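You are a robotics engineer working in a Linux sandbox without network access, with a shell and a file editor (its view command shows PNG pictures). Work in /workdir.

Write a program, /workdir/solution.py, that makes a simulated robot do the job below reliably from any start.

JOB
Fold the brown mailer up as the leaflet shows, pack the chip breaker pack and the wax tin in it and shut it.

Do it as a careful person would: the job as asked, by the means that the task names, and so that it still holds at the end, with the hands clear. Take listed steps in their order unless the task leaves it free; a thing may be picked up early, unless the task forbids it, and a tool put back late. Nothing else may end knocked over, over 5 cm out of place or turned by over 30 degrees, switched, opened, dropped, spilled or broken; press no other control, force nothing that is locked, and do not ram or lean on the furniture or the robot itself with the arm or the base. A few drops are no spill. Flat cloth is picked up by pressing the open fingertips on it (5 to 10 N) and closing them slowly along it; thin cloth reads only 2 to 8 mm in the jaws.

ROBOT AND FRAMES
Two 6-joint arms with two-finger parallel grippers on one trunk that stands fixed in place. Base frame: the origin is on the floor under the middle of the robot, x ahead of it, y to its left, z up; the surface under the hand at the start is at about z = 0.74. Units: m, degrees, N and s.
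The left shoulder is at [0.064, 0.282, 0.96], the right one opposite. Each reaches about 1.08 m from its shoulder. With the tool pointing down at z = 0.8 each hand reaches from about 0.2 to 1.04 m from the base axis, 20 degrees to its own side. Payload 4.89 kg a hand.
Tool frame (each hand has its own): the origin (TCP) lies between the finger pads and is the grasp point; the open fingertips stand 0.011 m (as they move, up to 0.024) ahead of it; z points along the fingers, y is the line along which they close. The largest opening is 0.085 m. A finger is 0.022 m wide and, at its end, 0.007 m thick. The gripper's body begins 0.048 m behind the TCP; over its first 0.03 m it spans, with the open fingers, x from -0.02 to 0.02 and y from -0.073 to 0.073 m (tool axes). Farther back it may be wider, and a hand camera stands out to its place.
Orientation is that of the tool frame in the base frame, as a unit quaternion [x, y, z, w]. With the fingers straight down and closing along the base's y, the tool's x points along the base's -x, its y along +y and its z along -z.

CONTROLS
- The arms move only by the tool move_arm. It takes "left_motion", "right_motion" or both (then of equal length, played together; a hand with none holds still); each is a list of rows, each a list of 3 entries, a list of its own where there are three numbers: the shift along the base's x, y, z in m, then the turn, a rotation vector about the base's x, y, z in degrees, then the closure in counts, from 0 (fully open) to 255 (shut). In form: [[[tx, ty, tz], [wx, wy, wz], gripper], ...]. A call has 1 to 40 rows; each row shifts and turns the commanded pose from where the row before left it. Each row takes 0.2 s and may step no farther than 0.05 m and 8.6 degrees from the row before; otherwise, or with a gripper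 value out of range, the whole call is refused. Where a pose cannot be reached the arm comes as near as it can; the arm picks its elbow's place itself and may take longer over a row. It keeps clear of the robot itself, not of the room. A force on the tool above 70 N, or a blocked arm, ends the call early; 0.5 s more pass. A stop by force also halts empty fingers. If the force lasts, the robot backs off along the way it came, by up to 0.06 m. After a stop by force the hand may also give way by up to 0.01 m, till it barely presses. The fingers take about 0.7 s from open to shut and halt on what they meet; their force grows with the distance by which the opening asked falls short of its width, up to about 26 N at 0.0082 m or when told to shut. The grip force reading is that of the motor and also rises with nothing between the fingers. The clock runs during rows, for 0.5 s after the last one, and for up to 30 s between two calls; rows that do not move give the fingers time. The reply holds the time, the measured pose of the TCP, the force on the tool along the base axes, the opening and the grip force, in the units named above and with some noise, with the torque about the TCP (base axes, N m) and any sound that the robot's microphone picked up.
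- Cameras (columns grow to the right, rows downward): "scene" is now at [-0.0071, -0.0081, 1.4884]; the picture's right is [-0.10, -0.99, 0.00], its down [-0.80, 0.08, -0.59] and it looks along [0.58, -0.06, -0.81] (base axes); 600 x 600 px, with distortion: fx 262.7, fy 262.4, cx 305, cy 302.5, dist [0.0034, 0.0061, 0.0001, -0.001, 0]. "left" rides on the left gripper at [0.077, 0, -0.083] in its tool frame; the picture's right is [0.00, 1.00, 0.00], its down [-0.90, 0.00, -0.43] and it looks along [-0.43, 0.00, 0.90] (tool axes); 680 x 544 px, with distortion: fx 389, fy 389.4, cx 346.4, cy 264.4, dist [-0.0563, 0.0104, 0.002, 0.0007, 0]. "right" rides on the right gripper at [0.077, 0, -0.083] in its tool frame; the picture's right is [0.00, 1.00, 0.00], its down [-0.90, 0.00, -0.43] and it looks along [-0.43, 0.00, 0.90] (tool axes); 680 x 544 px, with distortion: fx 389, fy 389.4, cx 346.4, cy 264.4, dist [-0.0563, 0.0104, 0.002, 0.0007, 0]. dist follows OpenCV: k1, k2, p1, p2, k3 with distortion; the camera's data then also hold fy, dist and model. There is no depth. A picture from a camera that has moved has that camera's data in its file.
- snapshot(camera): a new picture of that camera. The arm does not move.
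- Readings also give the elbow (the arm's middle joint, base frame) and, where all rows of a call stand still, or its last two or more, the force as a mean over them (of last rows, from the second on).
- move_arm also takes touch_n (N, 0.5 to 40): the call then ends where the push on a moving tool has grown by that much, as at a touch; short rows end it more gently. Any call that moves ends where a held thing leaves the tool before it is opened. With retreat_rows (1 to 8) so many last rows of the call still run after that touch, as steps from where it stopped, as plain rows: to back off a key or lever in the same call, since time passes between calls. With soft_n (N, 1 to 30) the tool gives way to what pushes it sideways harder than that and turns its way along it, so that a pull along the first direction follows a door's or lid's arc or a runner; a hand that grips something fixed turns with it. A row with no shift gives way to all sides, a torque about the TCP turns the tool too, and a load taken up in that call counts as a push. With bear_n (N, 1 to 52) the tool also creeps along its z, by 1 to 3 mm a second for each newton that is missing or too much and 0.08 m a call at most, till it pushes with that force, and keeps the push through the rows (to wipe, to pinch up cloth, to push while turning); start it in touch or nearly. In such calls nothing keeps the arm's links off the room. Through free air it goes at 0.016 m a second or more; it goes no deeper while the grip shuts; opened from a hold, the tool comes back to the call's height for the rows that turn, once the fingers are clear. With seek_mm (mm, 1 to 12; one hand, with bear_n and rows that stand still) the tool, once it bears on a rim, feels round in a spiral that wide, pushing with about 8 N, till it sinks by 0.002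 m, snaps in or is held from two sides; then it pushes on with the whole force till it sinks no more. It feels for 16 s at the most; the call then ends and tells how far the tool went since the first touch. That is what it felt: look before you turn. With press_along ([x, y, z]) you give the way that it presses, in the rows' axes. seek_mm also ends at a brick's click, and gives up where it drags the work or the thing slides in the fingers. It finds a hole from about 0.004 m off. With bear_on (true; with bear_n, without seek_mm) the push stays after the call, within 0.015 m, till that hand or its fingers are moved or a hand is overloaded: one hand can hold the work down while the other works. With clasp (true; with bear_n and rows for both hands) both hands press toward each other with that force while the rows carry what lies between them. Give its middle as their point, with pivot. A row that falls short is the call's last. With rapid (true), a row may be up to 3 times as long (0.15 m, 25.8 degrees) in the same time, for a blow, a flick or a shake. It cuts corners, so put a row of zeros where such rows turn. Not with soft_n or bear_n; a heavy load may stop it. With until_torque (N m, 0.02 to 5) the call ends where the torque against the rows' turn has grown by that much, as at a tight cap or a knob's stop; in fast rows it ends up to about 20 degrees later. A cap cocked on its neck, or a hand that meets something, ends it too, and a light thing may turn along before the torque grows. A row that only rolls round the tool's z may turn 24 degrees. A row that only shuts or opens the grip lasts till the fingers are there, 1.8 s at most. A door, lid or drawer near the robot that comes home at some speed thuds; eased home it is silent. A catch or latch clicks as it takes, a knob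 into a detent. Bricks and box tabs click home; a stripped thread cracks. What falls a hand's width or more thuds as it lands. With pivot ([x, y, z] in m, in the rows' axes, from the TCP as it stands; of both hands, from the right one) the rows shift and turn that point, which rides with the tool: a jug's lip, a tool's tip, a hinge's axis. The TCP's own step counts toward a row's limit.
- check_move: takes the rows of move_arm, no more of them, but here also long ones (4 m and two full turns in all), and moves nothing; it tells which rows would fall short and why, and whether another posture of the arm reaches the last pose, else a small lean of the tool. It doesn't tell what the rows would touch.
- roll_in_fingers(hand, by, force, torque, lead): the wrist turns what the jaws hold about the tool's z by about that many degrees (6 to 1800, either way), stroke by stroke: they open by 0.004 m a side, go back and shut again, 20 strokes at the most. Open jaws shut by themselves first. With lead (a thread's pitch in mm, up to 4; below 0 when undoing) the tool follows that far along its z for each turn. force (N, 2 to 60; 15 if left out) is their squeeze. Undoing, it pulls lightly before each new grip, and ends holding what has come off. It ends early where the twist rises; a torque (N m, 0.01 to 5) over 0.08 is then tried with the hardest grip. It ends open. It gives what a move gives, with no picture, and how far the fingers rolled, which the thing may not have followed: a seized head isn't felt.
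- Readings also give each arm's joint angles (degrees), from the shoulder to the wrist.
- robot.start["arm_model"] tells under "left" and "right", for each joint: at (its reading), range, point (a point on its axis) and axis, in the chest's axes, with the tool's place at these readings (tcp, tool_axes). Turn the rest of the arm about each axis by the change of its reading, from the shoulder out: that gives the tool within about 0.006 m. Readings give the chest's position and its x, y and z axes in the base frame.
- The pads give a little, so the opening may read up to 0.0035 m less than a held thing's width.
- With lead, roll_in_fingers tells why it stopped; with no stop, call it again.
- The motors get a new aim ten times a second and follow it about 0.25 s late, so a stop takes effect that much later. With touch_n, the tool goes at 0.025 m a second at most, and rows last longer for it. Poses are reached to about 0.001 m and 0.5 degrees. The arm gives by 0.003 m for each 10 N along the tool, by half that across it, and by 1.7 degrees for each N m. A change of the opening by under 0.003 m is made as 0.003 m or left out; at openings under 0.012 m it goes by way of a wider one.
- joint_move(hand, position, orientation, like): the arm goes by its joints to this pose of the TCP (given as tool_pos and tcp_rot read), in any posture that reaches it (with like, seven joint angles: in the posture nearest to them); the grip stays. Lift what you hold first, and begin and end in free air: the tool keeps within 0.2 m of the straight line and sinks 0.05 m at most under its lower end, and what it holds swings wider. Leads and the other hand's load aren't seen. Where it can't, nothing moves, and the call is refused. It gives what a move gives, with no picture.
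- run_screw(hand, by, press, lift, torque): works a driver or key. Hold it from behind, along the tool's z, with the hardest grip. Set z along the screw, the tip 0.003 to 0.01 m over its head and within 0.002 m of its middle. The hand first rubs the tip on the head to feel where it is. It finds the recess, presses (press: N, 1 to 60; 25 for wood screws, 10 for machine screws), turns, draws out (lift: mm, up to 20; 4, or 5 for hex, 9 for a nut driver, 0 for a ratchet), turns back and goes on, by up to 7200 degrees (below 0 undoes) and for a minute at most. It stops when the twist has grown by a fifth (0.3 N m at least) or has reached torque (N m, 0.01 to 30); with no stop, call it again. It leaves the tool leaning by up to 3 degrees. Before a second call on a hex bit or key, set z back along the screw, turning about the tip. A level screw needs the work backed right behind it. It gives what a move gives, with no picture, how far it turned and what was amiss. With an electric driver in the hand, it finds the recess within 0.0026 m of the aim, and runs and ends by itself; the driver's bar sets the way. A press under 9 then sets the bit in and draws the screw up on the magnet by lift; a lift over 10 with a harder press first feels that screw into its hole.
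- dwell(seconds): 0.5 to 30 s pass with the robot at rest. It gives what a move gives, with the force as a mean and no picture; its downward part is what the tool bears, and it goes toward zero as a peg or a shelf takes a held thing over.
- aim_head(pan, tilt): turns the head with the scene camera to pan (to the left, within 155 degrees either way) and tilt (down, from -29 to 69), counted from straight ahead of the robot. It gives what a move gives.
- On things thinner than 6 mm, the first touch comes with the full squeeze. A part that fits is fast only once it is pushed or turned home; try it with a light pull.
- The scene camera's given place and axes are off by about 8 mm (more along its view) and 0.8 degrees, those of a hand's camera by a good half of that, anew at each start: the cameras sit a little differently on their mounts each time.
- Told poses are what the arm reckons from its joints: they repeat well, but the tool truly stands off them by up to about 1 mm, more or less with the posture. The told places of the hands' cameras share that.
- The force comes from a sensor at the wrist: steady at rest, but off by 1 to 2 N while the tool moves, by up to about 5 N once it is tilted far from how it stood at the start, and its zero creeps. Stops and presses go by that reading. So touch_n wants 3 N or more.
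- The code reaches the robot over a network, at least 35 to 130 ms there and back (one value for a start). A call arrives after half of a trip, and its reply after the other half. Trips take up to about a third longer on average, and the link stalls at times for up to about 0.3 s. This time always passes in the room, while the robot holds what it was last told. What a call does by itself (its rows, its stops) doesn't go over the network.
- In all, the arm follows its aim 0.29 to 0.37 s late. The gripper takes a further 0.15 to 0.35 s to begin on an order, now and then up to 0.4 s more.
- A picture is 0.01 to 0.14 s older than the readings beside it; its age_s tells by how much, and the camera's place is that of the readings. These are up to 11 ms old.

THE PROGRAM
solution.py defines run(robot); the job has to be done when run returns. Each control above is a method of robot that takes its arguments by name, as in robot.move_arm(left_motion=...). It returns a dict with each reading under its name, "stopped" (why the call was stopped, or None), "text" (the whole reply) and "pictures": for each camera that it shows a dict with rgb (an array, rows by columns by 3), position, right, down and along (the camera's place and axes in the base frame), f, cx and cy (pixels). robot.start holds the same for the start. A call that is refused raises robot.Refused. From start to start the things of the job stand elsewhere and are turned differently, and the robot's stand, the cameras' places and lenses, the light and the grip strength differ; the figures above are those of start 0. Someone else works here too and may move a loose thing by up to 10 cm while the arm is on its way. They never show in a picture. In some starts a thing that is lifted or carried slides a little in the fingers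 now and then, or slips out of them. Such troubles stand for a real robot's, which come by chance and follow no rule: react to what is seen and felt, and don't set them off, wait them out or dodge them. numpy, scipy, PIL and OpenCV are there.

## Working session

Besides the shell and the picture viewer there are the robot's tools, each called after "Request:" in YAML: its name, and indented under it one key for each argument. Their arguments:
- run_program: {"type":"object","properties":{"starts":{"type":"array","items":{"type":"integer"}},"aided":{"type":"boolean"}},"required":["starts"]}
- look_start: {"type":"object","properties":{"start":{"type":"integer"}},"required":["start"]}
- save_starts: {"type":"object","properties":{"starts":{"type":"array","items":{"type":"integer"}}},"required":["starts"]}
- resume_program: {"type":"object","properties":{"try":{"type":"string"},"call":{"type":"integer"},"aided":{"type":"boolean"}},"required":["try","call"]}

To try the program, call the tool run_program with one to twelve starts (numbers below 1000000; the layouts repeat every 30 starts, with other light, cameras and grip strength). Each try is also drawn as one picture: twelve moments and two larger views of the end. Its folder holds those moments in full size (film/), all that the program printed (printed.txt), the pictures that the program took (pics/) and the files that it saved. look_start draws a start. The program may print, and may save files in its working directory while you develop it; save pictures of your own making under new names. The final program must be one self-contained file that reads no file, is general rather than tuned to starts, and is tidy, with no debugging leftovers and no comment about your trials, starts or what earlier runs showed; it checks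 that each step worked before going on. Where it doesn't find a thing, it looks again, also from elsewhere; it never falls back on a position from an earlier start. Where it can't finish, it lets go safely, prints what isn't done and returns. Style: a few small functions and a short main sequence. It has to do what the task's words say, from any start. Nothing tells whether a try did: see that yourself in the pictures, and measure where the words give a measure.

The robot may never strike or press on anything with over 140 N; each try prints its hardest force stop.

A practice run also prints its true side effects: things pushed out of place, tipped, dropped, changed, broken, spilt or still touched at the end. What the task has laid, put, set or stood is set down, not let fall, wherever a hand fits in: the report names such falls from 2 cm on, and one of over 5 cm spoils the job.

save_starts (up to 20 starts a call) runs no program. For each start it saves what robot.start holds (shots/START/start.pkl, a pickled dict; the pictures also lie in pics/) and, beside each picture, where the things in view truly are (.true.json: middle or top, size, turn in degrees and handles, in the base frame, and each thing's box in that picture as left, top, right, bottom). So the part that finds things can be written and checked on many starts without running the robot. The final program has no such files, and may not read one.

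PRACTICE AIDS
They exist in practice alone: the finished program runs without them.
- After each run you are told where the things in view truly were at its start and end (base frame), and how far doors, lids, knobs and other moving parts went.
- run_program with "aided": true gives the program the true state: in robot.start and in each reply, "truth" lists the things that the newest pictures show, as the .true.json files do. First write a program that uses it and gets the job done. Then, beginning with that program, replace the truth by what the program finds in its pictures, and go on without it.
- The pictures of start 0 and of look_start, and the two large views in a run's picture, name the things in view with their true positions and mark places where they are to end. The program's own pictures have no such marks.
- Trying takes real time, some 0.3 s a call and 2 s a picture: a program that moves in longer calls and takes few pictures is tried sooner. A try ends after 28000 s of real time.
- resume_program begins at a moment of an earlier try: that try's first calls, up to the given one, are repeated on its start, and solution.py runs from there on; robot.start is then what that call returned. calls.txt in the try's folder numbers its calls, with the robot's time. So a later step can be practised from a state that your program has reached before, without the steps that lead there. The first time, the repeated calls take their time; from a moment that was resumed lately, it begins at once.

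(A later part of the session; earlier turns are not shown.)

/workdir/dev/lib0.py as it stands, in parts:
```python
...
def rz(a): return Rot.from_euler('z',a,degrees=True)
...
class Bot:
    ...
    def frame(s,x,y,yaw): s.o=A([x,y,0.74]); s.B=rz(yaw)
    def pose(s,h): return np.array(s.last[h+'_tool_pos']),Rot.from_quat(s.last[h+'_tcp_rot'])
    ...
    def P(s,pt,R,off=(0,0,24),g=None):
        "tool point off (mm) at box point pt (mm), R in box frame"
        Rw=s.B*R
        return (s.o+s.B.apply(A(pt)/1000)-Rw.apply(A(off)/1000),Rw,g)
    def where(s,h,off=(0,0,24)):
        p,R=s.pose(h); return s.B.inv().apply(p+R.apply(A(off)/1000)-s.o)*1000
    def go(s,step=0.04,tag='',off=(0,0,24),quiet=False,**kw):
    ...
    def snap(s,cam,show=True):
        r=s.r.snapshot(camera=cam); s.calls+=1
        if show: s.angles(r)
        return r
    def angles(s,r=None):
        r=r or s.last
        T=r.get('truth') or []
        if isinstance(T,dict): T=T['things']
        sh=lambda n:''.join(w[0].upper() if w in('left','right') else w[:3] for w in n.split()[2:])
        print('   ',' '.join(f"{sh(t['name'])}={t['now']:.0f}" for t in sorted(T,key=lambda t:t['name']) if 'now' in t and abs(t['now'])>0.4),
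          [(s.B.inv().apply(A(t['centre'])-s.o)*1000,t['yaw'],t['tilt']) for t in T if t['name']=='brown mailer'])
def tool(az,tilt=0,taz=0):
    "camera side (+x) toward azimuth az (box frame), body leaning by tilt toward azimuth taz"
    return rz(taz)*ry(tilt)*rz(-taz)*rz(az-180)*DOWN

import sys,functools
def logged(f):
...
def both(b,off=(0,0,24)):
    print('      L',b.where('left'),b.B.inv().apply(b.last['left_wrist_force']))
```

```bash
cd /workdir; cat $(ls -d runs/* | tail -1)/log.txt
```

```text
     [(array([0., 0., 1.]), -88.0, 0)]
#4 hold l at [29.9 20.4  3.7] err [-2.1  0.4  8.1] F [-7.5 -5.3 20.5] op 0.0  
3 4 2
#7 pre r at [  30.1 -112.1    0.1] err [ 0.  -2.   0.1] F [ 0.6 -5.1  0.5] op 0.0  
      L [30.4 20.9  3.7] [-5.8 -3.9 20.1]
#8 arc r at [  30.2 -111.6    3. ] err [ 0.  -1.6 -1. ] F [ 3.1 -5.8 -1. ] op 0.0  
    frowal=3 [(array([1., 1., 1.]), -88.0, 0)]
      L [30.7 21.2  3.6] [-4.1 -2.5 20.3]
    frowal=1 [(array([1., 1., 1.]), -88.0, 0)]
      L [30.7 21.2  3.6] [-4.2 -2.7 20.4]
3 10 2
#12 pre r at [  29.6 -111.8   -0.1] err [-0.4 -2.6  0. ] F [-0.1 -8.5  1.3] op 0.0  
      L [30.9 21.4  3.6] [-3.7 -1.8 20. ]
#13 arc r at [  30.3 -110.7    8.3] err [ 0.3 -2.4 -1.8] F [-0.4 -6.4 -2. ] op 0.0  
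    frowal=9 [(array([1., 1., 1.]), -88.0, 0)]
      L [31.  21.7  3.6] [-2.9 -1.3 20. ]
     [(array([1., 1., 1.]), -88.0, 0)]
      L [31.1 21.7  3.6] [-3.9 -1.1 20.2]
4 16 2
#17 pre r at [  29.8 -111.4   -0.2] err [-0.2 -3.2 -0.1] F [-0.7 -8.7  1.6] op 0.0  
      L [31.1 21.7  3.6] [-2.9 -1.6 19.9]
#18 arc r at [  30.3 -109.3   14.4] err [ 0.2 -3.3 -1.6] F [ 1.5 -7.3 -2.4] op 0.0  
    frowal=13 [(array([1.1, 2. , 1. ]), -88.0, 0)]
      L [31.2 22.4  3.5] [-3.1  0.4 19.7]
     [(array([1.1, 2. , 1. ]), -88.0, 0)]
      L [31.2 22.4  3.5] [-2.4  0.6 19.2]
4 30 3
#22 pre r at [  29.5 -110.4   -0.1] err [-0.5 -3.3  0. ] F [-0.1 -8.7  1.3] op 0.0  
      L [31.2 22.4  3.5] [-2.2  0.1 19.3]
#23 arc r at [  29.8 -103.3   28.3] err [-0.3 -3.9 -0.9] F [ -0.4 -10.2  -0.3] op 0.0  
    frowal=27 [(array([1.1, 2. , 1. ]), -88.0, 0)]
      L [31.4 22.9  3.6] [-1.1  1.7 19.4]
    frowal=7 [(array([1.1, 2. , 1. ]), -88.0, 0)]
      L [31.4 22.9  3.5] [-2.   1.4 19.7]
```

```bash
cd /workdir
cat dev/lib0.py > solution.py; cat >> solution.py <<'E'
@logged
def run(robot):
    b=Bot(robot)
    b.frame(0.404,-0.020,-88)
    H=tool(180+90,30,180)
    R,off=tool(-90),(-11,0,24)
    def edge(a,pre,low):
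        a=np.radians(a); L=58.5
        return b.P((30,-54-L*np.cos(a)-1.5*np.sin(a)+pre,L*np.sin(a)-low),R,off)
    def face(a,r=48):
        a=np.radians(a)
        return b.P((30,-54-r*np.cos(a)-1.5*np.sin(a),1.5+r*np.sin(a)-1.5*np.cos(a)),R,off)
    b.go(right=[b.P((30,-125,1),R,off),b.P((30,-115,1),R,off)],quiet=True)
    b.go(right=[edge(a,np.interp(a,[7,35,60],[4,4,0]),6) for a in range(7,62,3)],off=off); b.angles()
    def rest(t=0):
        if t: b.last=robot.dwell(seconds=t); print('  held',b.B.inv().apply(b.last['right_wrist_force']))
        w=b.where('right',off)
        b.go(right=b.P(w+[0,-35,0],R,off),quiet=True,step=0.005); b.angles()
    rest()
    b.go(right=[edge(a,0,12) for a in range(40,91,5)],off=off); b.angles(); rest()
    b.last=robot.dwell(seconds=20); b.angles()
    for top,t in ((100,0),(100,0),(100,15),(110,0),(115,0)):
        b.go(right=[edge(a,0,12) for a in range(70,90,5)]+[face(a) for a in range(90,top+1,5)],off=off,tag=f'{top} {t}'); b.angles(); rest(t)
    b.last=robot.dwell(seconds=30); b.angles()
    b.snap('left')
E
```

```text
(no output)
```

Request:
resume_program:
  try: "runs/009_start1"
  call: 24
  aided: true

```text
start 1: the program ran to its end; ended at 135 s after 19 calls; force stops 0; side effects: mailer is still touched; picture: runs/010_start1/film.png
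truly, at the start (base frame, m): brown mailer middle [0.402, -0.019, 0.741], turned -88.0 degrees; chip breaker pack middle [0.592, 0.2, 0.748], turned -13.0 degrees; brown mailer inside top [0.406, -0.019, 0.743], turned -88.0 degrees; wax tin middle [0.635, -0.208, 0.748], turned 15.0 degrees; brown mailer left lid wing middle [0.564, 0.096, 0.741], turned to 0.0 degrees (shut 90.0, open 0.0); brown mailer left back ear middle [0.48, 0.103, 0.741], turned to 0.0 degrees (shut 90.0, open 0.0); brown mailer left wall top middle [0.396, 0.142, 0.741], turned to 0.0 degrees (shut 90.0, open 0.0); brown mailer left inner wall middle [0.395, 0.174, 0.741], turned to 0.0 degrees (shut 90.0, open 0.0); brown mailer left outer wall middle [0.397, 0.109, 0.741], turned to -0.0 degrees (shut 90.0, open 0.0); brown mailer lid middle [0.567, -0.013, 0.741], turned to -0.0 degrees (shut 90.0, open 0.0); brown mailer back wall middle [0.486, -0.016, 0.741], turned to -0.0 degrees (shut 90.0, open 0.0); mailer leaflet middle [0.806, -0.058, 0.873], turned -89.0 degrees; brown mailer tuck flap middle [0.645, -0.01, 0.741], turned to -0.0 degrees (shut 90.0, open 0.0); brown mailer right lid wing middle [0.572, -0.121, 0.741], turned to 0.0 degrees (shut 90.0, open 0.0); ball of twine middle [0.855, -0.36, 0.775], turned -90.0 degrees; brown mailer left front ear middle [0.315, 0.097, 0.741], turned to -0.0 degrees (shut 90.0, open 0.0)
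truly, at the end (base frame, m): brown mailer middle [0.404, -0.021, 0.741], turned -88.0 degrees; chip breaker pack middle [0.592, 0.2, 0.748], turned -13.0 degrees; brown mailer inside top [0.408, -0.021, 0.743], turned -88.0 degrees; wax tin middle [0.635, -0.208, 0.748], turned 15.0 degrees; brown mailer front wall middle [0.324, -0.024, 0.754], turned to 24.5 degrees (shut 90.0, open 0.0); brown mailer back wall middle [0.488, -0.017, 0.741], turned to 0.0 degrees (shut 90.0, open 0.0); brown mailer right front ear middle [0.329, -0.142, 0.753], turned to 0.0 degrees (shut 90.0, open 0.0); brown mailer right outer wall middle [0.409, -0.149, 0.742], turned to 0.1 degrees (shut 90.0, open 0.0); brown mailer right back ear middle [0.491, -0.136, 0.742], turned to 0.0 degrees (shut 90.0, open 0.0); brown mailer right wall top middle [0.411, -0.181, 0.742], turned to -0.0 degrees (shut 90.0, open 0.0); brown mailer lid middle [0.57, -0.014, 0.742], turned to -0.0 degrees (shut 90.0, open 0.0); brown mailer left outer wall middle [0.399, 0.107, 0.741], turned to 0.0 degrees (shut 90.0, open 0.0); brown mailer left back ear middle [0.481, 0.101, 0.742], turned to 0.0 degrees (shut 90.0, open 0.0); brown mailer left front ear middle [0.32, 0.095, 0.753], turned to -0.0 degrees (shut 90.0, open 0.0); brown mailer right lid wing middle [0.574, -0.123, 0.741], turned to 0.0 degrees (shut 90.0, open 0.0); brown mailer right inner wall middle [0.412, -0.214, 0.742], turned to -0.0 degrees (shut 90.0, open 0.0)
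truly, parts that move: brown mailer left lid wing turns from 90 (shut) to 0 (open) degrees: 0 at the start, 0 to 0 on the way, 0 at the end; brown mailer left back ear turns from 90 (shut) to 0 (open) degrees: 0 at the start, 0 to 0 on the way, 0 at the end; brown mailer left wall top turns from 90 (shut) to 0 (open) degrees: 0 at the start, 0 to 0 on the way, 0 at the end; brown mailer left inner wall turns from 90 (shut) to 0 (open) degrees: 0 at the start, 0 to 0 on the way, 0 at the end; brown mailer left outer wall turns from 90 (shut) to 0 (open) degrees: -0 at the start, -0 to -0 on the way, 0 at the end; brown mailer lid turns from 90 (shut) to 0 (open) degrees: -0 at the start, -0 to -0 on the way, -0 at the end; brown mailer back wall turns from 90 (shut) to 0 (open) degrees: -0 at the start, -0 to -0 on the way, 0 at the end; brown mailer tuck flap turns from 90 (shut) to 0 (open) degrees: -0 at the start, -0 to -0 on the way, -0 at the end
```

```bash
cd /workdir; cat $(ls -d runs/* | tail -1)/log.txt
```

```text
#2  r at [ 30.4 -85.4  44.2] err [ 0.4 -1.5 -0.9] F [ 1.9 -5.9  1.1] op 0.0  
    frowal=58 [(array([1., 1., 1.]), -88.0, 0)]
    frowal=26 [(array([1., 1., 1.]), -88.0, 0)]
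#4  r at [ 30.  -55.5  46.1] err [ 0.1  0.  -0.4] F [ 0.5 -0.3 -0.2] op 0.0  
    frowal=24 [(array([1., 1., 1.]), -88.0, 0)]
    frowal=24 [(array([1., 1., 1.]), -88.0, 0)]
    frowal=24 [(array([ 1., -0.,  1.]), -88.0, 0)]
#6 100 0 r at [ 29.9 -47.2  48.7] err [-0.  -0.  -0.3] F [ 0.2 -0.3 -0.4] op 0.0  
    frowal=24 [(array([ 1., -0.,  1.]), -88.0, 0)]
    frowal=24 [(array([ 1., -0.,  1.]), -88.0, 0)]
#8 100 0 r at [ 30.6 -47.8  47.9] err [ 0.7 -0.6 -1.1] F [ 0.3 -0.7 -0.4] op 0.0  
    frowal=24 [(array([ 1., -0.,  1.]), -88.0, 0)]
    frowal=24 [(array([ 1., -0.,  1.]), -88.0, 0)]
#10 100 15 r at [ 29.9 -47.2  48.9] err [-0.  -0.  -0.1] F [ 0.2 -0.7  0. ] op 0.0  
    frowal=24 [(array([ 1., -0.,  1.]), -88.0, 0)]
  held [ 0.1 -0.5 -0.3]
    frowal=24 [(array([ 1., -0.,  1.]), -88.0, 0)]
#12 110 0 r at [ 29.5 -39.   46.7] err [-0.4  0.  -0.4] F [ 0.2 -1.2  0.2] op 0.0  
    frowal=24 [(array([ 1., -0.,  1.]), -88.0, 0)]
    frowal=24 [(array([ 1., -0.,  1.]), -88.0, 0)]
#14 115 0 r at [ 29.6 -35.5  45.4] err [-0.3 -0.4 -0.2] F [ 1.1 -1.4  0.1] op 0.0  
    frowal=24 [(array([ 1., -0.,  1.]), -88.0, 0)]
    frowal=24 [(array([ 1., -0.,  1.]), -88.0, 0)]
    frowal=24 [(array([ 1., -0.,  1.]), -88.0, 0)]
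    frowal=24 [(array([ 1., -0.,  1.]), -88.0, 0)]
```

```bash
cd /workdir; cat dev/lib0.py > solution.py; cat >> solution.py <<'E'
@logged
def run(robot):
    b=Bot(robot)
    b.frame(0.404,-0.020,-88)
    R,off=tool(-90),(-11,0,24)
    def edge(a,pre,low):
        a=np.radians(a); L=58.5
        return b.P((30,-54-L*np.cos(a)-1.5*np.sin(a)+pre,L*np.sin(a)-low),R,off)
    def face(a,r=48):
        a=np.radians(a)
        return b.P((30,-54-r*np.cos(a)-1.5*np.sin(a),1.5+r*np.sin(a)-1.5*np.cos(a)),R,off)
    def now(): return [t['now'] for t in b.last['truth'] if t['name'].endswith('front wall')][0]
    def rest(t=0):
        a=now()
        if t: b.last=robot.dwell(seconds=t); print('  held',b.B.inv().apply(b.last['right_wrist_force']))
        w=b.where('right',off)
        b.go(right=b.P([30,-125,w[2]],R,off),quiet=True,step=0.008); a1=now()
        b.last=robot.dwell(seconds=5); a2=now()
        b.last=robot.dwell(seconds=10); print('  ->',a,a1,a2,now())
    for top,t in ((75,0),(90,0),(105,0),(105,0),(105,20),(120,0),(130,0),(140,0)):
        a0=now()
        b.go(right=[b.P((30,-125,58*np.sin(np.radians(a0))-12),R,off)],quiet=True)
        b.go(right=[edge(a,np.interp(a,[30,50],[1.5,0]),12) for a in np.arange(a0-5,min(top,89)+1,5)]+[face(a) for a in range(90,top+1,5)],off=off,tag=f'{top} {t}'); rest(t)
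    b.snap('left'); both(b)
E
```

```text
(no output)
```

Request:
resume_program:
  try: "runs/010_start1"
  call: 27
  aided: true

```text
start 1: the program ran to its end; ended at 248 s after 42 calls; force stops 0; side effects: mailer is still touched; picture: runs/011_start1/film.png
truly, at the start (base frame, m): brown mailer middle [0.402, -0.019, 0.741], turned -88.0 degrees; chip breaker pack middle [0.592, 0.2, 0.748], turned -13.0 degrees; brown mailer inside top [0.406, -0.019, 0.743], turned -88.0 degrees; wax tin middle [0.635, -0.208, 0.748], turned 15.0 degrees; brown mailer left lid wing middle [0.564, 0.096, 0.741], turned to 0.0 degrees (shut 90.0, open 0.0); brown mailer left back ear middle [0.48, 0.103, 0.741], turned to 0.0 degrees (shut 90.0, open 0.0); brown mailer left wall top middle [0.396, 0.142, 0.741], turned to 0.0 degrees (shut 90.0, open 0.0); brown mailer left inner wall middle [0.395, 0.174, 0.741], turned to 0.0 degrees (shut 90.0, open 0.0); brown mailer left outer wall middle [0.397, 0.109, 0.741], turned to -0.0 degrees (shut 90.0, open 0.0); brown mailer lid middle [0.567, -0.013, 0.741], turned to -0.0 degrees (shut 90.0, open 0.0); brown mailer back wall middle [0.486, -0.016, 0.741], turned to -0.0 degrees (shut 90.0, open 0.0); mailer leaflet middle [0.806, -0.058, 0.873], turned -89.0 degrees; brown mailer tuck flap middle [0.645, -0.01, 0.741], turned to -0.0 degrees (shut 90.0, open 0.0); brown mailer right lid wing middle [0.572, -0.121, 0.741], turned to 0.0 degrees (shut 90.0, open 0.0); ball of twine middle [0.855, -0.36, 0.775], turned -90.0 degrees; brown mailer left front ear middle [0.315, 0.097, 0.741], turned to -0.0 degrees (shut 90.0, open 0.0)
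truly, at the end (base frame, m): brown mailer middle [0.404, -0.021, 0.741], turned -88.0 degrees; chip breaker pack middle [0.592, 0.2, 0.748], turned -13.0 degrees; brown mailer inside top [0.408, -0.021, 0.743], turned -88.0 degrees; wax tin middle [0.635, -0.208, 0.748], turned 15.0 degrees; brown mailer back wall middle [0.487, -0.017, 0.742], turned to 0.0 degrees (shut 90.0, open 0.0); brown mailer front wall middle [0.342, -0.024, 0.77], turned to 74.6 degrees (shut 90.0, open 0.0); brown mailer right outer wall middle [0.409, -0.149, 0.742], turned to 0.1 degrees (shut 90.0, open 0.0); brown mailer right front ear middle [0.347, -0.142, 0.768], turned to -1.3 degrees (shut 90.0, open 0.0); brown mailer right back ear middle [0.491, -0.136, 0.742], turned to 0.0 degrees (shut 90.0, open 0.0); brown mailer right wall top middle [0.411, -0.182, 0.742], turned to -0.0 degrees (shut 90.0, open 0.0); brown mailer left outer wall middle [0.399, 0.107, 0.742], turned to 0.2 degrees (shut 90.0, open 0.0); brown mailer lid middle [0.569, -0.014, 0.742], turned to -0.0 degrees (shut 90.0, open 0.0); brown mailer left back ear middle [0.481, 0.101, 0.742], turned to 0.0 degrees (shut 90.0, open 0.0); brown mailer left front ear middle [0.337, 0.095, 0.768], turned to -1.3 degrees (shut 90.0, open 0.0); brown mailer right lid wing middle [0.574, -0.123, 0.742], turned to 0.0 degrees (shut 90.0, open 0.0); brown mailer right inner wall middle [0.412, -0.214, 0.742], turned to -0.0 degrees (shut 90.0, open 0.0)
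truly, parts that move: brown mailer left lid wing turns from 90 (shut) to 0 (open) degrees: 0 at the start, 0 to 0 on the way, 0 at the end; brown mailer left back ear turns from 90 (shut) to 0 (open) degrees: 0 at the start, 0 to 0 on the way, 0 at the end; brown mailer left wall top turns from 90 (shut) to 0 (open) degrees: 0 at the start, 0 to 0 on the way, -0 at the end; brown mailer left inner wall turns from 90 (shut) to 0 (open) degrees: 0 at the start, 0 to 0 on the way, 0 at the end; brown mailer left outer wall turns from 90 (shut) to 0 (open) degrees: -0 at the start, -0 to 0.2 on the way, 0.2 at the end; brown mailer lid turns from 90 (shut) to 0 (open) degrees: -0 at the start, -0 to -0 on the way, -0 at the end; brown mailer back wall turns from 90 (shut) to 0 (open) degrees: -0 at the start, -0 to -0 on the way, 0 at the end; brown mailer tuck flap turns from 90 (shut) to 0 (open) degrees: -0 at the start, -0 to -0 on the way, -0 at the end
```

```bash
cd /workdir; cat $(ls -d runs/* | tail -1)/log.txt; head -30 runs/010_start1/calls.txt | tail -8
```

```text
#2 75 0 r at [ 30.5 -75.9  43.7] err [ 0.5 -1.4  0.4] F [-0.3 -5.4  1. ] op 0.0  
  -> 68.5 31.7 31.7 31.7
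#5 90 0 r at [ 30.8 -57.5  47.6] err [ 0.6 -1.8 -1.8] F [ 0.3 -3.4 -2. ] op 0.0  
  -> 87.4 42.3 42.3 42.3
#8 105 0 r at [ 30.9 -44.3  47.2] err [ 0.8 -1.1 -1. ] F [-0.3 -4.4 -0.7] op 0.0  
  -> 102.9 50.6 50.6 50.6
#11 105 0 r at [ 31.6 -43.8  47.6] err [ 1.5 -0.6 -0.6] F [-0.4 -4.5 -0.3] op 0.0  
  -> 103.5 53.5 53.5 53.5
#14 105 20 r at [ 31.7 -42.7  47.4] err [ 1.6  0.4 -0.9] F [ 0.4 -4.4  0.1] op 0.0  
  held [ 0.4 -4.2  0.5]
  -> 104.8 61.4 61.4 61.4
#17 120 0 r at [ 31.9 -30.2  42.8] err [ 1.8  1.2 -1. ] F [ 0.3 -4.3  0.6] op 0.0  
  -> 121.0 65.0 65.0 65.0
#20 130 0 r at [ 32.6 -23.8  37.9] err [ 2.6  0.6 -1.2] F [ 0.5 -4.6  1.8] op 0.0  
  -> 130.6 69.5 69.5 69.5
#23 140 0 r at [ 33.  -18.5  33.6] err [ 2.9 -0.1  0.2] F [ 0.  -8.1  4.2] op 0.0  
  -> 138.6 74.6 74.6 74.6
    frowal=75 Lfroear=-1 Rfroear=-1 [(array([ 1., -0.,  1.]), -88.0, 0)]
      L [30.6 18.4  3.5] [-1.3 -4.3 21.3]
23 30.7 s move_arm
24 31.6 s move_arm
25 32.7 s move_arm
26 37.2 s move_arm
27 39.5 s move_arm
28 42.4 s move_arm
29 44.7 s move_arm
30 65.3 s dwell
```

```bash
cd /workdir
cat dev/lib0.py > solution.py; cat >> solution.py <<'E'
@logged
def run(robot):
    b=Bot(robot)
    b.frame(0.404,-0.021,-88)
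    R,off=tool(-90),(-11,0,24)
    def edge(a,pre,low):
        a=np.radians(a); L=58.5
        return b.P((30,-54-L*np.cos(a)-1.5*np.sin(a)+pre,L*np.sin(a)-low),R,off)
    def face(a,r=48):
        a=np.radians(a)
        return b.P((30,-54-r*np.cos(a)-1.5*np.sin(a),1.5+r*np.sin(a)-1.5*np.cos(a)),R,off)
    def now(): return [t['now'] for t in b.last['truth'] if t['name'].endswith('front wall')][0]
    def rest(t=0):
        a=now()
        while t>0: b.last=robot.dwell(seconds=min(t,30)); t-=30; print('  held',b.B.inv().apply(b.last['right_wrist_force']))
        w=b.where('right',off)
        b.go(right=[b.P([30,-60,50],R,off),b.P([30,-90,46],R,off)],quiet=True,step=0.008); a1=now()
        print('  ->',a,a1)
    for top,t in ((140,3),(140,10),(140,30),(140,60),(160,0),(160,10)):
        b.go(right=[b.P([30,-85,46],R,off)]+[face(a) for a in range(90,top+1,5)],off=off,tag=f'{top} {t}'); rest(t)
    b.last=robot.dwell(seconds=30); b.angles()
    b.snap('left'); both(b)
E
```

```text
(no output)
```

Request:
resume_program:
  try: "runs/011_start1"
  call: 69
  aided: true

```text
start 1: the program ran to its end; ended at 433 s after 20 calls; force stops 0; side effects: mailer is still touched; picture: runs/012_start1/film.png
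truly, at the start (base frame, m): brown mailer middle [0.402, -0.019, 0.741], turned -88.0 degrees; chip breaker pack middle [0.592, 0.2, 0.748], turned -13.0 degrees; brown mailer inside top [0.406, -0.019, 0.743], turned -88.0 degrees; wax tin middle [0.635, -0.208, 0.748], turned 15.0 degrees; brown mailer left lid wing middle [0.564, 0.096, 0.741], turned to 0.0 degrees (shut 90.0, open 0.0); brown mailer left back ear middle [0.48, 0.103, 0.741], turned to 0.0 degrees (shut 90.0, open 0.0); brown mailer left wall top middle [0.396, 0.142, 0.741], turned to 0.0 degrees (shut 90.0, open 0.0); brown mailer left inner wall middle [0.395, 0.174, 0.741], turned to 0.0 degrees (shut 90.0, open 0.0); brown mailer left outer wall middle [0.397, 0.109, 0.741], turned to -0.0 degrees (shut 90.0, open 0.0); brown mailer lid middle [0.567, -0.013, 0.741], turned to -0.0 degrees (shut 90.0, open 0.0); brown mailer back wall middle [0.486, -0.016, 0.741], turned to -0.0 degrees (shut 90.0, open 0.0); mailer leaflet middle [0.806, -0.058, 0.873], turned -89.0 degrees; brown mailer tuck flap middle [0.645, -0.01, 0.741], turned to -0.0 degrees (shut 90.0, open 0.0); brown mailer right lid wing middle [0.572, -0.121, 0.741], turned to 0.0 degrees (shut 90.0, open 0.0); ball of twine middle [0.855, -0.36, 0.775], turned -90.0 degrees; brown mailer left front ear middle [0.315, 0.097, 0.741], turned to -0.0 degrees (shut 90.0, open 0.0)
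truly, at the end (base frame, m): brown mailer middle [0.412, -0.023, 0.741], turned -87.0 degrees; chip breaker pack middle [0.592, 0.2, 0.748], turned -13.0 degrees; brown mailer inside top [0.416, -0.023, 0.743], turned -87.0 degrees; wax tin middle [0.635, -0.208, 0.748], turned 15.0 degrees; brown mailer front wall middle [0.359, -0.026, 0.771], turned to 91.9 degrees (shut 90.0, open 0.0); brown mailer back wall middle [0.496, -0.019, 0.742], turned to 0.0 degrees (shut 90.0, open 0.0); brown mailer right front ear middle [0.352, -0.142, 0.77], turned to -30.4 degrees (shut 90.0, open 0.0); brown mailer right outer wall middle [0.418, -0.151, 0.742], turned to 0.2 degrees (shut 90.0, open 0.0); brown mailer right back ear middle [0.5, -0.138, 0.742], turned to 0.1 degrees (shut 90.0, open 0.0); brown mailer left outer wall middle [0.406, 0.105, 0.742], turned to 0.1 degrees (shut 90.0, open 0.0); brown mailer right wall top middle [0.419, -0.184, 0.742], turned to -0.1 degrees (shut 90.0, open 0.0); brown mailer left front ear middle [0.342, 0.089, 0.77], turned to -30.4 degrees (shut 90.0, open 0.0); brown mailer left back ear middle [0.489, 0.099, 0.742], turned to 0.0 degrees (shut 90.0, open 0.0); brown mailer lid middle [0.577, -0.016, 0.742], turned to -0.0 degrees (shut 90.0, open 0.0); brown mailer left wall top middle [0.405, 0.137, 0.742], turned to -0.0 degrees (shut 90.0, open 0.0); brown mailer right inner wall middle [0.421, -0.216, 0.742], turned to -0.0 degrees (shut 90.0, open 0.0)
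truly, parts that move: brown mailer left lid wing turns from 90 (shut) to 0 (open) degrees: 0 at the start, 0 to 0 on the way, 0 at the end; brown mailer left back ear turns from 90 (shut) to 0 (open) degrees: 0 at the start, 0 to 0 on the way, 0 at the end; brown mailer left wall top turns from 90 (shut) to 0 (open) degrees: 0 at the start, 0 to 0 on the way, -0 at the end; brown mailer left inner wall turns from 90 (shut) to 0 (open) degrees: 0 at the start, 0 to 0 on the way, 0 at the end; brown mailer left outer wall turns from 90 (shut) to 0 (open) degrees: -0 at the start, -0 to 0.2 on the way, 0.1 at the end; brown mailer lid turns from 90 (shut) to 0 (open) degrees: -0 at the start, -0 to -0 on the way, -0 at the end; brown mailer back wall turns from 90 (shut) to 0 (open) degrees: -0 at the start, -0 to -0 on the way, 0 at the end; brown mailer tuck flap turns from 90 (shut) to 0 (open) degrees: -0 at the start, -0 to -0 on the way, -0 at the end
```

```bash
cd /workdir; cat $(ls -d runs/* | tail -1)/log.txt
```

```text
#1 140 3 r at [ 29.9 -19.7  34.9] err [-0.  -1.4  1.5] F [-0.1 -5.5  4. ] op 0.0  
  held [ 0.1 -4.9  3.8]
  -> 137.0 79.5
#3 140 10 r at [ 30.3 -19.5  34.7] err [ 0.4 -1.2  1.3] F [ 0.  -5.4  4.1] op 0.0  
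  held [ 0.  -4.9  3.6]
  -> 136.9 80.8
#5 140 30 r at [ 30.5 -19.6  34.3] err [ 0.6 -1.3  0.9] F [ 0.6 -5.7  3.5] op 0.0  
  held [ 1.1 -4.1  3.5]
  -> 136.8 80.9
#7 140 60 r at [ 30.8 -19.9  34.3] err [ 0.8 -1.6  0.8] F [ 0.7 -4.4  4.7] op 0.0  
  held [ 1.2 -3.5  4. ]
  held [ 1.  -3.2  3.9]
  -> 136.7 80.9
#9 160 0 r at [ 31.  -13.7  25.3] err [ 1.  -4.2  6.1] F [  3.  -13.   21.2] op 0.0  
  -> 149.3 84.3
#11 160 10 r at [ 31.2 -12.2  23. ] err [ 1.2 -2.7  3.7] F [ 2.4 -8.6 14.1] op 0.0  
  held [ 1.6 -3.8  7.6]
  -> 150.7 92.0
    frowal=92 Lfroear=-30 Rfroear=-30 [(array([2.3, 7.9, 1. ]), -87.0, 0)]
    frowal=92 Lfroear=-30 Rfroear=-30 [(array([2.3, 7.9, 1. ]), -87.0, 0)]
      L [29.5 18.2  3.6] [-0.9 -6.1 21.2]
```

```bash
cd /workdir
cat > dev/clear.py <<'E'
"offline clearance: gripper point cloud vs panels, box frame, mm"
import numpy as np, cv2
from scipy.spatial import cKDTree
from scipy.spatial.transform import Rotation as Rot
A=np.array
def tipz(w): return 24-57.2+np.sqrt(57.5**2-(w/2-5.7)**2)
def box(x,y,z,d=3):
    g=np.stack(np.meshgrid(*[np.linspace(a,b,max(2,int(abs(b-a)/d)+1)) for a,b in (x,y,z)],indexing='ij'),-1)
    m=np.zeros(g.shape[:3],bool); m[[0,-1]]=m[:,[0,-1]]=m[:,:,[0,-1]]=True
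    return g[m]
def link(a,b,r,hx):
    a,b=A(a,float),A(b,float); P=[]
    for t in np.linspace(0,1,int(np.linalg.norm(b-a)/3)+2):
        for an in np.arange(0,6.28,0.52):
            for x in np.linspace(-hx,hx,9): P.append((x,*(a+t*(b-a)+r*A([np.cos(an),np.sin(an)]))))
    return A(P)
def cyl(r,z0,z1): return A([(q*np.cos(a),q*np.sin(a),z) for z in np.arange(z0,z1,-4) for a in np.arange(0,6.28,0.1) for q in ([r] if z!=z0 else np.arange(10,r+1,4))])
_c={}
def gripper(w):
    w=round(w/2)*2
    if w in _c: return _c[w]
    t=tipz(w); h=w/2; G={}
    drv=(np.interp(w,[0,60,85],[56,64,66]),np.interp(w,[0,60,85],[-63,-79,-87]))
    for s,n in ((1,'+'),(-1,'-')):
        m=A([1,s,1])
        G['pad'+n]=box((-11,11),(h,h+6.5),(t-37.5,t),2)*m
        G['back'+n]=box((-11,11),(h+6.5,h+12.5),(t-42,t-6),2)*m
        G['knuckle'+n]=np.vstack([link((h+8,t-44),(h+23,t-51),6.5,15),link((h+23,t-51),drv,6.5,15)])*m
        G['link'+n]=link((13.2,-77.5),(h+7.5,t-44),6,19.5)*m
    G['palm']=np.vstack([box((-15,15),(-25,25),(-75,-48)),box((-15,15),(-41,41),(-100,-70))])
    G['body']=cyl(38,-100,-200); G['wrist']=cyl(48,-200,-300)
    G['cam']=np.vstack([box((65,100),(-18,18),(-115,-83)),box((38,70),(-8,8),(-125,-105))]); G['box2']=box((-55,-30),(-18,18),(-122,-85))
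    _c[w]=G; return G
def mir(p): return [(-u,v) for u,v in p]
def sym(p): return p+mir(p)[::-1]
ear=[(95,56),(142,56),(145,59),(145,95),(120,109),(95,110.5)]
PAN={'base':(None,None,None,sym([(98.3,-54),(98.3,54)])),
 'front':('base',(0,-54),(-1,0),sym([(95,-54),(95,-112.5)])),'back':('base',(0,54),(1,0),sym([(95,54),(95,113)])),
 'lid':('back',(0,113),(1,0),sym([(87,113),(87,217.6)])),'tuck':('lid',(0,217.6),(1,0),sym([(82,217.6),(82,255),(77,265),(67,270)]))}
for s,n in ((1,'R'),(-1,'L')):
    f=(lambda p:p) if s>0 else mir
    PAN['fe'+n]=('front',(95*s,0),(0,-s),f([(u,-v) for u,v in ear])); PAN['be'+n]=('back',(95*s,0),(0,-s),f(ear))
    PAN['wing'+n]=('lid',(87*s,0),(0,-s),f([(87,115),(100,118),(112,126),(125,141),(136.5,158),(136.5,193),(87,211)]))
    PAN['out'+n]=('base',(98.3*s,0),(0,-s),f([(98.3,-54),(157.4,-55),(157.4,55),(98.3,54)]))
    PAN['top'+n]=('out'+n,(157.4*s,0),(0,-s),f([(157.4,-51),(164.1,-51),(164.1,51),(157.4,51)]))
    PAN['in'+n]=('top'+n,(164.1*s,0),(0,-s),f([(164.1,-51),(220.5,-48),(220.5,48),(164.1,51)]))
PTS={}
for n,(_,_,_,poly) in PAN.items():
    p=A(poly,np.float32); q=[(u,v) for u in np.arange(p[:,0].min(),p[:,0].max(),2.5) for v in np.arange(p[:,1].min(),p[:,1].max(),2.5) if cv2.pointPolygonTest(p,(float(u),float(v)),False)>=0]
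    for a,b in zip(p,np.roll(p,-1,0)): q+=[tuple(a+(b-a)*t) for t in np.linspace(0,1,int(np.linalg.norm(b-a)/2)+2)]
    PTS[n]=np.c_[A(q),np.full(len(q),1.5)]
def place(n,P,st):
    while PAN[n][0]:
        par,o,ax,_=PAN[n]; o=A([*o,1.5])
        P=Rot.from_rotvec(A([*ax,0.])*st.get(n,0),degrees=True).apply(P-o)+o; n=par
    return P
def cloud(pose):
    p,R,w=pose; return {k:R.apply(v)+p for k,v in gripper(w).items()}
def check(pose,st,other=None,lim=6,tag=''):
    G=cloud(pose); out={}
    T={n:cKDTree(place(n,PTS[n],st)) for n in PAN}
    if other is not None:
        T['HAND']=cKDTree(np.vstack(list(cloud(other).values())))
    for k,P in G.items():
        for n,t in T.items():
            L=lim if n!='HAND' else 25
            d=t.query(P,distance_upper_bound=L+1.5)[0].min()-(1.5 if n!='HAND' else 0)
            if d<L: out[f'{k}/{n}']=d
        if P[:,2].min()<20 and k[:3] not in('pad','bac'): out[k+'/table']=P[:,2].min()
    print(tag,' '.join(f'{k}:{d:.0f}' for k,d in out.items()))
def draw(frames,fn,sc=1.3):
    rows=[]
    for poses,st in frames:
        ims=[]
        for (i,j,x0,y0) in ((0,2,260,290),(1,2,240,290),(0,1,260,170)):
            im=np.full((int(300*sc),int(520*sc),3),255,np.uint8)
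            def put(P,c):
                x=((P[:,i]+x0)*sc).astype(int); y=((y0-P[:,j])*sc).astype(int); m=(x>=0)&(y>=0)&(x<im.shape[1])&(y<im.shape[0]); im[y[m],x[m]]=c
            for ps,c in zip(poses,((200,60,0),(0,140,0))): put(np.vstack(list(cloud(ps).values())),c)
            for n in PAN: put(place(n,PTS[n],st),(0,80,220))
            ims.append(im)
        rows.append(np.hstack(ims))
    cv2.imwrite(fn,np.vstack(rows))
E
cat > dev/poses.py <<'E'
import numpy as np
from scipy.spatial.transform import Rotation as Rot
A=np.array
sin=lambda a:np.sin(np.radians(a)); cos=lambda a:np.cos(np.radians(a))
def tipz(w): return 24-57.2+np.sqrt(57.5**2-(w/2-5.7)**2)
def tool(az=-90,lu=0,lv=0,s=1):
    if s<0: az,lu=180-az,-lu
    return Rot.from_rotvec([-lv,lu,0],degrees=True)*Rot.from_euler('z',az-180,degrees=True)*Rot.from_quat([0,1,0,0])
def tip(pt,R,w=0): return (A(pt,float)-R.apply([0,0,tipz(w)]),R,w)
def against(c,n,R):
    x,y,z=np.abs(R.inv().apply(n))
    return tip(A(c)+A(n)*(11*x+max(6.5*y,12.5*y-6*z)),R)
E
cat > dev/t1.py <<'E'
import sys; sys.path.insert(0,'dev')
from clear import *; from poses import *
print('front wall')
H=against((15,30,3),(0,0,1),tool(-90,-30,15))
for a in (90,110,125,137):
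    n=A([0,-sin(a),-cos(a)]); c=A([35,-54-48*cos(a),1.5+48*sin(a)])+1.5*n
    check(against(c,n,tool(-90,np.interp(a,[60,137],[0,20]),0)),{'front':a},H,tag=a)
check(H,{'front':137},tag='H')
print('back 1')
H=against((25,-5,3),(0,0,1),tool(-90,-35,-10)); check(H,{'front':81,'back':80,'lid':10},tag='H')
for a in (0,30,60,80):
    c=A([106,54+148*cos(a),148*sin(a)]); check(tip(c+6.5*A([.34,.94,0]),tool(-20)),{'front':81,'back':max(a-6,0),'lid':min(a,10)},H,tag=a)
print('back 2')
H=against((-140,-15,3),(0,0,1),tool(-90,-35,0))
for a in (47,70,90,110,125,137):
    st={'front':81,'back':a,'lid':np.interp(a,[47,90],[0,11]),'tuck':np.interp(a,[47,90],[0,3])}
    c=place('tuck',A([[20,270 if a<80 else 255,0.]]),st)[0]-[0,0,12 if a<80 else 0]; b=max(90,a+14)
    check(against(c,(0,sin(b),-cos(b)),tool(-90,10)),st,H,tag=a); check(H,st,tag='   H')
print('ears')
H=tip((-50,-54,34),tool(180,-25,0),2); st0={'front':90,'back':81,'lid':3}; check(H,st0,tag='H')
for a in (0,30,60,90,120,150):
    st=dict(st0,feR=a); c,e=place('feR',A([[133,-80,0.],[133,-80,-1.]]),st)
    check(against(c,e-c,tool(-90,15,-5)),st,H,tag=f'fe{a}')
for a in (-10,0,15,30,45,60,75,90,120,150):
    st=dict(st0,feR=89,beR=a); c,e=place('beR',A([[95+np.interp(a,[0,40,80],[43,45,38]),80,0.],[0,0,0]])[[0,0]]-[[0,0,0],[0,0,1]],st)
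    check(against(c,e-c,tool(-90,np.interp(a,[30,100],[52,15]),np.interp(a,[0,60],[0,-12]))),st,H,tag=f'be{a}')
E
python3 dev/t1.py
```

```text
front wall
90 pad+/front:0 back+/front:0 knuckle+/HAND:21 pad-/front:0 back-/front:0
110 pad+/front:1 back+/front:3 pad-/front:0 back-/front:2
125 pad+/front:1 back+/front:6 pad-/front:1 back-/front:2
137 pad+/front:2 pad-/front:1 back-/front:3
H pad+/base:0 back+/base:2 pad-/base:3
back 1
H pad+/base:1 back+/base:1 pad-/base:4
0 pad+/wingR:-1 back+/wingR:3 pad-/wingR:3
30 pad+/wingR:-1 back+/wingR:0 pad-/wingR:3
60 pad+/wingR:-1 back+/wingR:-1 pad-/wingR:2
80 pad+/wingR:-1 back+/lid:6 back+/wingR:-1 link+/tuck:3 pad-/wingR:2
back 2
47 pad+/tuck:-0 back+/tuck:-0 pad-/tuck:-0 back-/tuck:-0
   H pad+/outL:0 back+/outL:2 back+/topL:3 pad-/outL:4
70 pad+/tuck:0 back+/tuck:0 pad-/tuck:0 back-/tuck:0
   H pad+/outL:0 back+/outL:2 back+/topL:3 pad-/outL:4
90 pad+/tuck:0 back+/tuck:2 pad-/tuck:0 back-/tuck:1
   H pad+/outL:0 back+/outL:2 back+/topL:3 pad-/outL:4
110 pad+/tuck:1 back+/tuck:5 pad-/tuck:0 back-/tuck:3
   H pad+/outL:0 back+/outL:2 back+/topL:3 pad-/outL:4 knuckle-/wingL:0
125 pad+/tuck:1 pad-/tuck:0 back-/tuck:4
   H pad+/outL:0 back+/outL:2 back+/topL:3 pad-/outL:4 knuckle-/wingL:1
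137 pad+/tuck:1 pad-/tuck:1 back-/tuck:4
   H pad+/outL:0 back+/outL:2 back+/topL:3 pad-/outL:4 knuckle-/wingL:5
ears
H pad+/front:-0 knuckle+/front:4 link+/front:3 pad-/front:-0 knuckle-/front:4 link-/front:3
fe0 pad+/feR:0 back+/feR:1 pad-/feR:0 back-/feR:1
fe30 pad+/feR:2 back+/feR:0 pad-/feR:5
fe60 pad+/feR:3 back+/feR:0
fe90 pad+/feR:4 back+/feR:0
fe120 pad+/feR:4 back+/feR:0
fe150 pad+/feR:3 back+/feR:0 pad-/feR:6 link-/feR:5
be-10 pad+/beR:-1 back+/beR:-1 pad-/beR:-1 back-/beR:-1
be0 pad+/beR:-1 back+/beR:-1 pad-/beR:0 back-/beR:2
be15 pad+/beR:1 back+/beR:0 pad-/beR:4
be30 pad+/beR:2 back+/beR:0 pad-/beR:4
be45 pad+/beR:2 back+/beR:0
be60 pad+/beR:3 back+/beR:0
be75 pad+/beR:3 back+/beR:0
be90 pad+/beR:4 back+/beR:0
be120 pad+/beR:2 back+/beR:0
be150 pad+/beR:0 back+/beR:0 pad-/beR:3
```

```bash
cd /workdir; python3 - <<'E'
s=open('dev/lib0.py').read()
i=s.index('def tool('); j=s.index('import sys,functools')
s=s[:i]+s[j:]
s+=open('dev/poses.py').read()
s+='''
HN={1:'right',-1:'left'}
def W(b,pose):
    p,R,w=pose; return (b.o+b.B.apply(p/1000),b.B*R,int(round(np.clip(255*(1-w/85),0,255))))
def mv(b,s,poses,other=None,**kw):
    L=lambda P:[W(b,p) for p in (P if isinstance(P,list) else [P])]
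    d={HN[s]:L(poses)}
    if other is not None: d[HN[-s]]=L(other)
    kw.setdefault('quiet','tag' not in kw)
    b.go(**d,**kw)
    for h in d:
        e=np.linalg.norm(b.pose(h)[0]-b.cmd[h][0])*1000
        if e>4 and np.linalg.norm(b.last[h+'_wrist_force'])<6: print('  SHORT',h,e,b.calls)
    if 'tag' in kw: b.angles()
def cur(b,s):
    p,R=b.cmd[HN[s]]; return (b.B.inv().apply(p-b.o)*1000,b.B.inv()*R,85*(1-b.grip[HN[s]]/255))
def sh(pose,d,w=None): return (pose[0]+A(d),pose[1],pose[2] if w is None else w)
def F(b,s): return b.B.inv().apply(b.last[HN[s]+'_wrist_force'])
def dwell(b,t): b.last=b.r.dwell(seconds=t); b.calls+=1
def locate(b):
    T={t['name']:t for t in b.last['truth']}; m=T['brown mailer']
    loc={'front wall':(0,-54),'back wall':(0,54),'left outer wall':(-98.3,0),'right outer wall':(98.3,0)}
    P=[((0,0),m['centre'][:2])]+[(v,T['brown mailer '+k]['pivot'][:2]) for k,v in loc.items() if 'brown mailer '+k in T]
    a=A([p[0] for p in P])/1000; c=A([p[1] for p in P]); a0=a-a.mean(0); c0=c-c.mean(0)
    y0=np.radians(m['yaw']); w=0.005
    yaw=np.arctan2((a0[:,0]*c0[:,1]-a0[:,1]*c0[:,0]).sum()+w*np.sin(y0),(a0*c0).sum()+w*np.cos(y0))
    R=rz(np.degrees(yaw)); o=c.mean(0)-R.apply([*a.mean(0),0])[:2]
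    b.frame(*o,np.degrees(yaw)); print('frame',o*1000,round(np.degrees(yaw),1))
def press(b,s,pose,n=8):
    mv(b,s,sh(pose,(0,0,8))); mv(b,s,sh(pose,(0,0,-n)),step=0.004,tag='hold')
def up(b,s,dz):
    p=cur(b,s); mv(b,s,[sh(p,(0,0,12)),sh(p,(0,0,dz))])
def park(s): return tip((200*s,-40,230),tool(-90,15,0,s))
def seat(b,s,pose,n,want):
    "push along -n till the edge bears with want N; gives the shift"
    n=A(n,float); mv(b,s,[sh(pose,n*7+(0,0,12)),sh(pose,n*6)],step=0.01); d=6; f0=0
    d=-1.5
    for i in range(6):
        mv(b,s,sh(pose,n*d),step=0.003); f=F(b,s)@n
        print('   seat',round(d,1),F(b,s))
        if f>want-1: break
        d-=np.clip((want-f)/3,0.5,2.5)
    return n*d
'''
open('dev/lib1.py','w').write(s)
E
cat > dev/steps.py <<'E'
def front_wall(b):
    locate(b)
    H=against((15,30,3),(0,0,1),tool(-90,-30,15)); R=tool(-90)
    e=tip((35,-123.5,-0.3),R)
    mv(b,-1,sh(H,(0,0,100)),sh(e,(0,-7,60)))
    press(b,-1,H)
    d=seat(b,1,e,(0,-1,0),9)
    def edge(a): return sh(e,d*np.interp(a,[35,65],[1,0])+(0,58.5*(1-cos(a))-1.5*sin(a),58.5*sin(a)-np.interp(a,[60,90],[0,9])))
    def face(a):
        n=A([0,-sin(a),-cos(a)])
        return against(A([35,-54-48*cos(a),1.5+48*sin(a)])+1.5*n,n,tool(-90,np.interp(a,[90,137],[0,15])))
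    mv(b,1,[edge(a) for a in range(3,88,3)],tag='lift')
    mv(b,1,[face(a) for a in range(94,140,4)],tag='over'); dwell(b,8)
    mv(b,1,[face(a) for a in (120,100)]+[tip((35,-95,50),R),tip((60,-95,110),R)],step=0.01,tag='off')
    up(b,-1,20)
def back_wall(b):
    locate(b)
    H=against((25,-5,3),(0,0,1),tool(-90,-35,-10)); n=A([.34,.94,0]); R=tool(-20)
    e=tip(A((106,204,-0.3))+6.5*n,R)
    mv(b,-1,sh(H,(0,0,20)),[sh(e,(0,-150,110)),sh(e,7*n+(0,0,40))])
    press(b,-1,H)
    d=seat(b,1,e,n,7)
    def edge(a): return sh(e,d*np.interp(a,[35,65],[1,0.3])+(0,-150*(1-cos(a)),150*sin(a)-np.interp(a,[55,85],[0,10])))
    for k in range(0,84,28): mv(b,1,[edge(a) for a in np.arange(k+2,k+29,2)],tag='lift')
    dwell(b,5); p=cur(b,1)
    mv(b,1,[sh(p,(0,50,-5)),sh(p,(0,90,30))],step=0.01,tag='off')
    up(b,-1,130)
def back_over(b):
    locate(b)
    H=against((-150,-15,3),(0,0,1),tool(-90,-42,0))
    def top(a):
        l=np.interp(a,[47,90],[0,11]); r=np.interp(a,[70,100],[157,142])
        c=A([20,54+59*cos(a)+r*cos(a+l),1.5+59*sin(a)+r*sin(a+l)-np.interp(a,[70,100],[14,0])]); t=max(90,a+14); n=A((0,sin(t),-cos(t)))
        return against(c+1.5*n,n,tool(-90,10))
    mv(b,-1,[sh(H,(0,0,130)),sh(H,(0,0,20))],[sh(top(40),(60,0,50)),sh(top(40),(0,5,30))])
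    press(b,-1,H,10)
    mv(b,1,[top(a) for a in range(40,92,3)],tag='90')
    mv(b,1,[top(a) for a in range(92,138,3)],tag='over'); dwell(b,8); b.angles()
    mv(b,1,[top(a) for a in range(130,65,-10)]+[sh(top(70),(0,0,50)),park(1)],tag='off')
    up(b,-1,100)
def ear_pose(s,f,a,wall,r,R):
    "f=-1 front, +1 back"
    upv=A([0,f*cos(wall),sin(wall)]); inw=A([0,-f*sin(wall),cos(wall)]); U=A([s,0,0])
    d=U*cos(a)+inw*sin(a); n=U*sin(a)-inw*cos(a)
    return against(A([95*s,54*f,1.5])+26*upv+r*d+1.5*n,n,R)
def pinch_front(b,s,n=3):
    H=tip((50*s,-54,34),tool(0,25,0,s),0)
    mv(b,s,[sh(H,(30*s,-3,70),40),sh(H,(0,-3,0),40)]); mv(b,s,[sh(H,(0,0,0),w) for w in (30,20,10,0,0,0)]); mv(b,s,sh(H,(0,0,-n)),tag='pinch')
def unpinch(b,s):
    p=cur(b,s); mv(b,s,[sh(p,(0,0,3))]+[sh(p,(0,0,3),35)]*4+[sh(p,(30*s,0,70),35)])
def ears(b,s):
    locate(b); pinch_front(b,-s); locate(b)
    fe=lambda a:ear_pose(s,-1,a,88,38,tool(-90,15,-5,s))
    be=lambda a:ear_pose(s,1,a,81,np.interp(a,[0,40,80],[43,45,38]),tool(-90,np.interp(a,[30,100],[52,15]),np.interp(a,[0,60],[0,-12]),s))
    mv(b,s,[sh(be(-15),(70*s,0,60)),sh(be(-15),(40*s,0,0)),be(-15)])
    mv(b,s,[be(a) for a in range(-10,156,8)],tag='be'); dwell(b,8)
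    mv(b,s,[be(a) for a in range(140,70,-15)]+[sh(be(75),(15*s,-10,0)),sh(be(75),(15*s,-30,55))],tag='off')
    mv(b,s,[sh(fe(-15),(0,0,55)),fe(-15)])
    mv(b,s,[fe(a) for a in range(-10,156,8)],tag='fe'); dwell(b,8)
    mv(b,s,[fe(a) for a in range(140,70,-15)]+[sh(fe(75),(15*s,0,0)),sh(fe(75),(15*s,0,70))],tag='off')
    b.snap(HN[s])
    unpinch(b,-s)
E
cat dev/lib1.py dev/steps.py > solution.py; cat >> solution.py <<'E'
@logged
def run(robot):
    b=Bot(robot); locate(b)
    mv(b,1,park(1),park(-1)); b.snap('scene')
    front_wall(b); print('== back',b.calls); back_wall(b); print('== over',b.calls); back_over(b); b.snap('scene'); print('== ears',b.calls)
    ears(b,1); ears(b,-1); mv(b,1,park(1),park(-1)); b.snap('scene')
E
```

```text
(no output)
```

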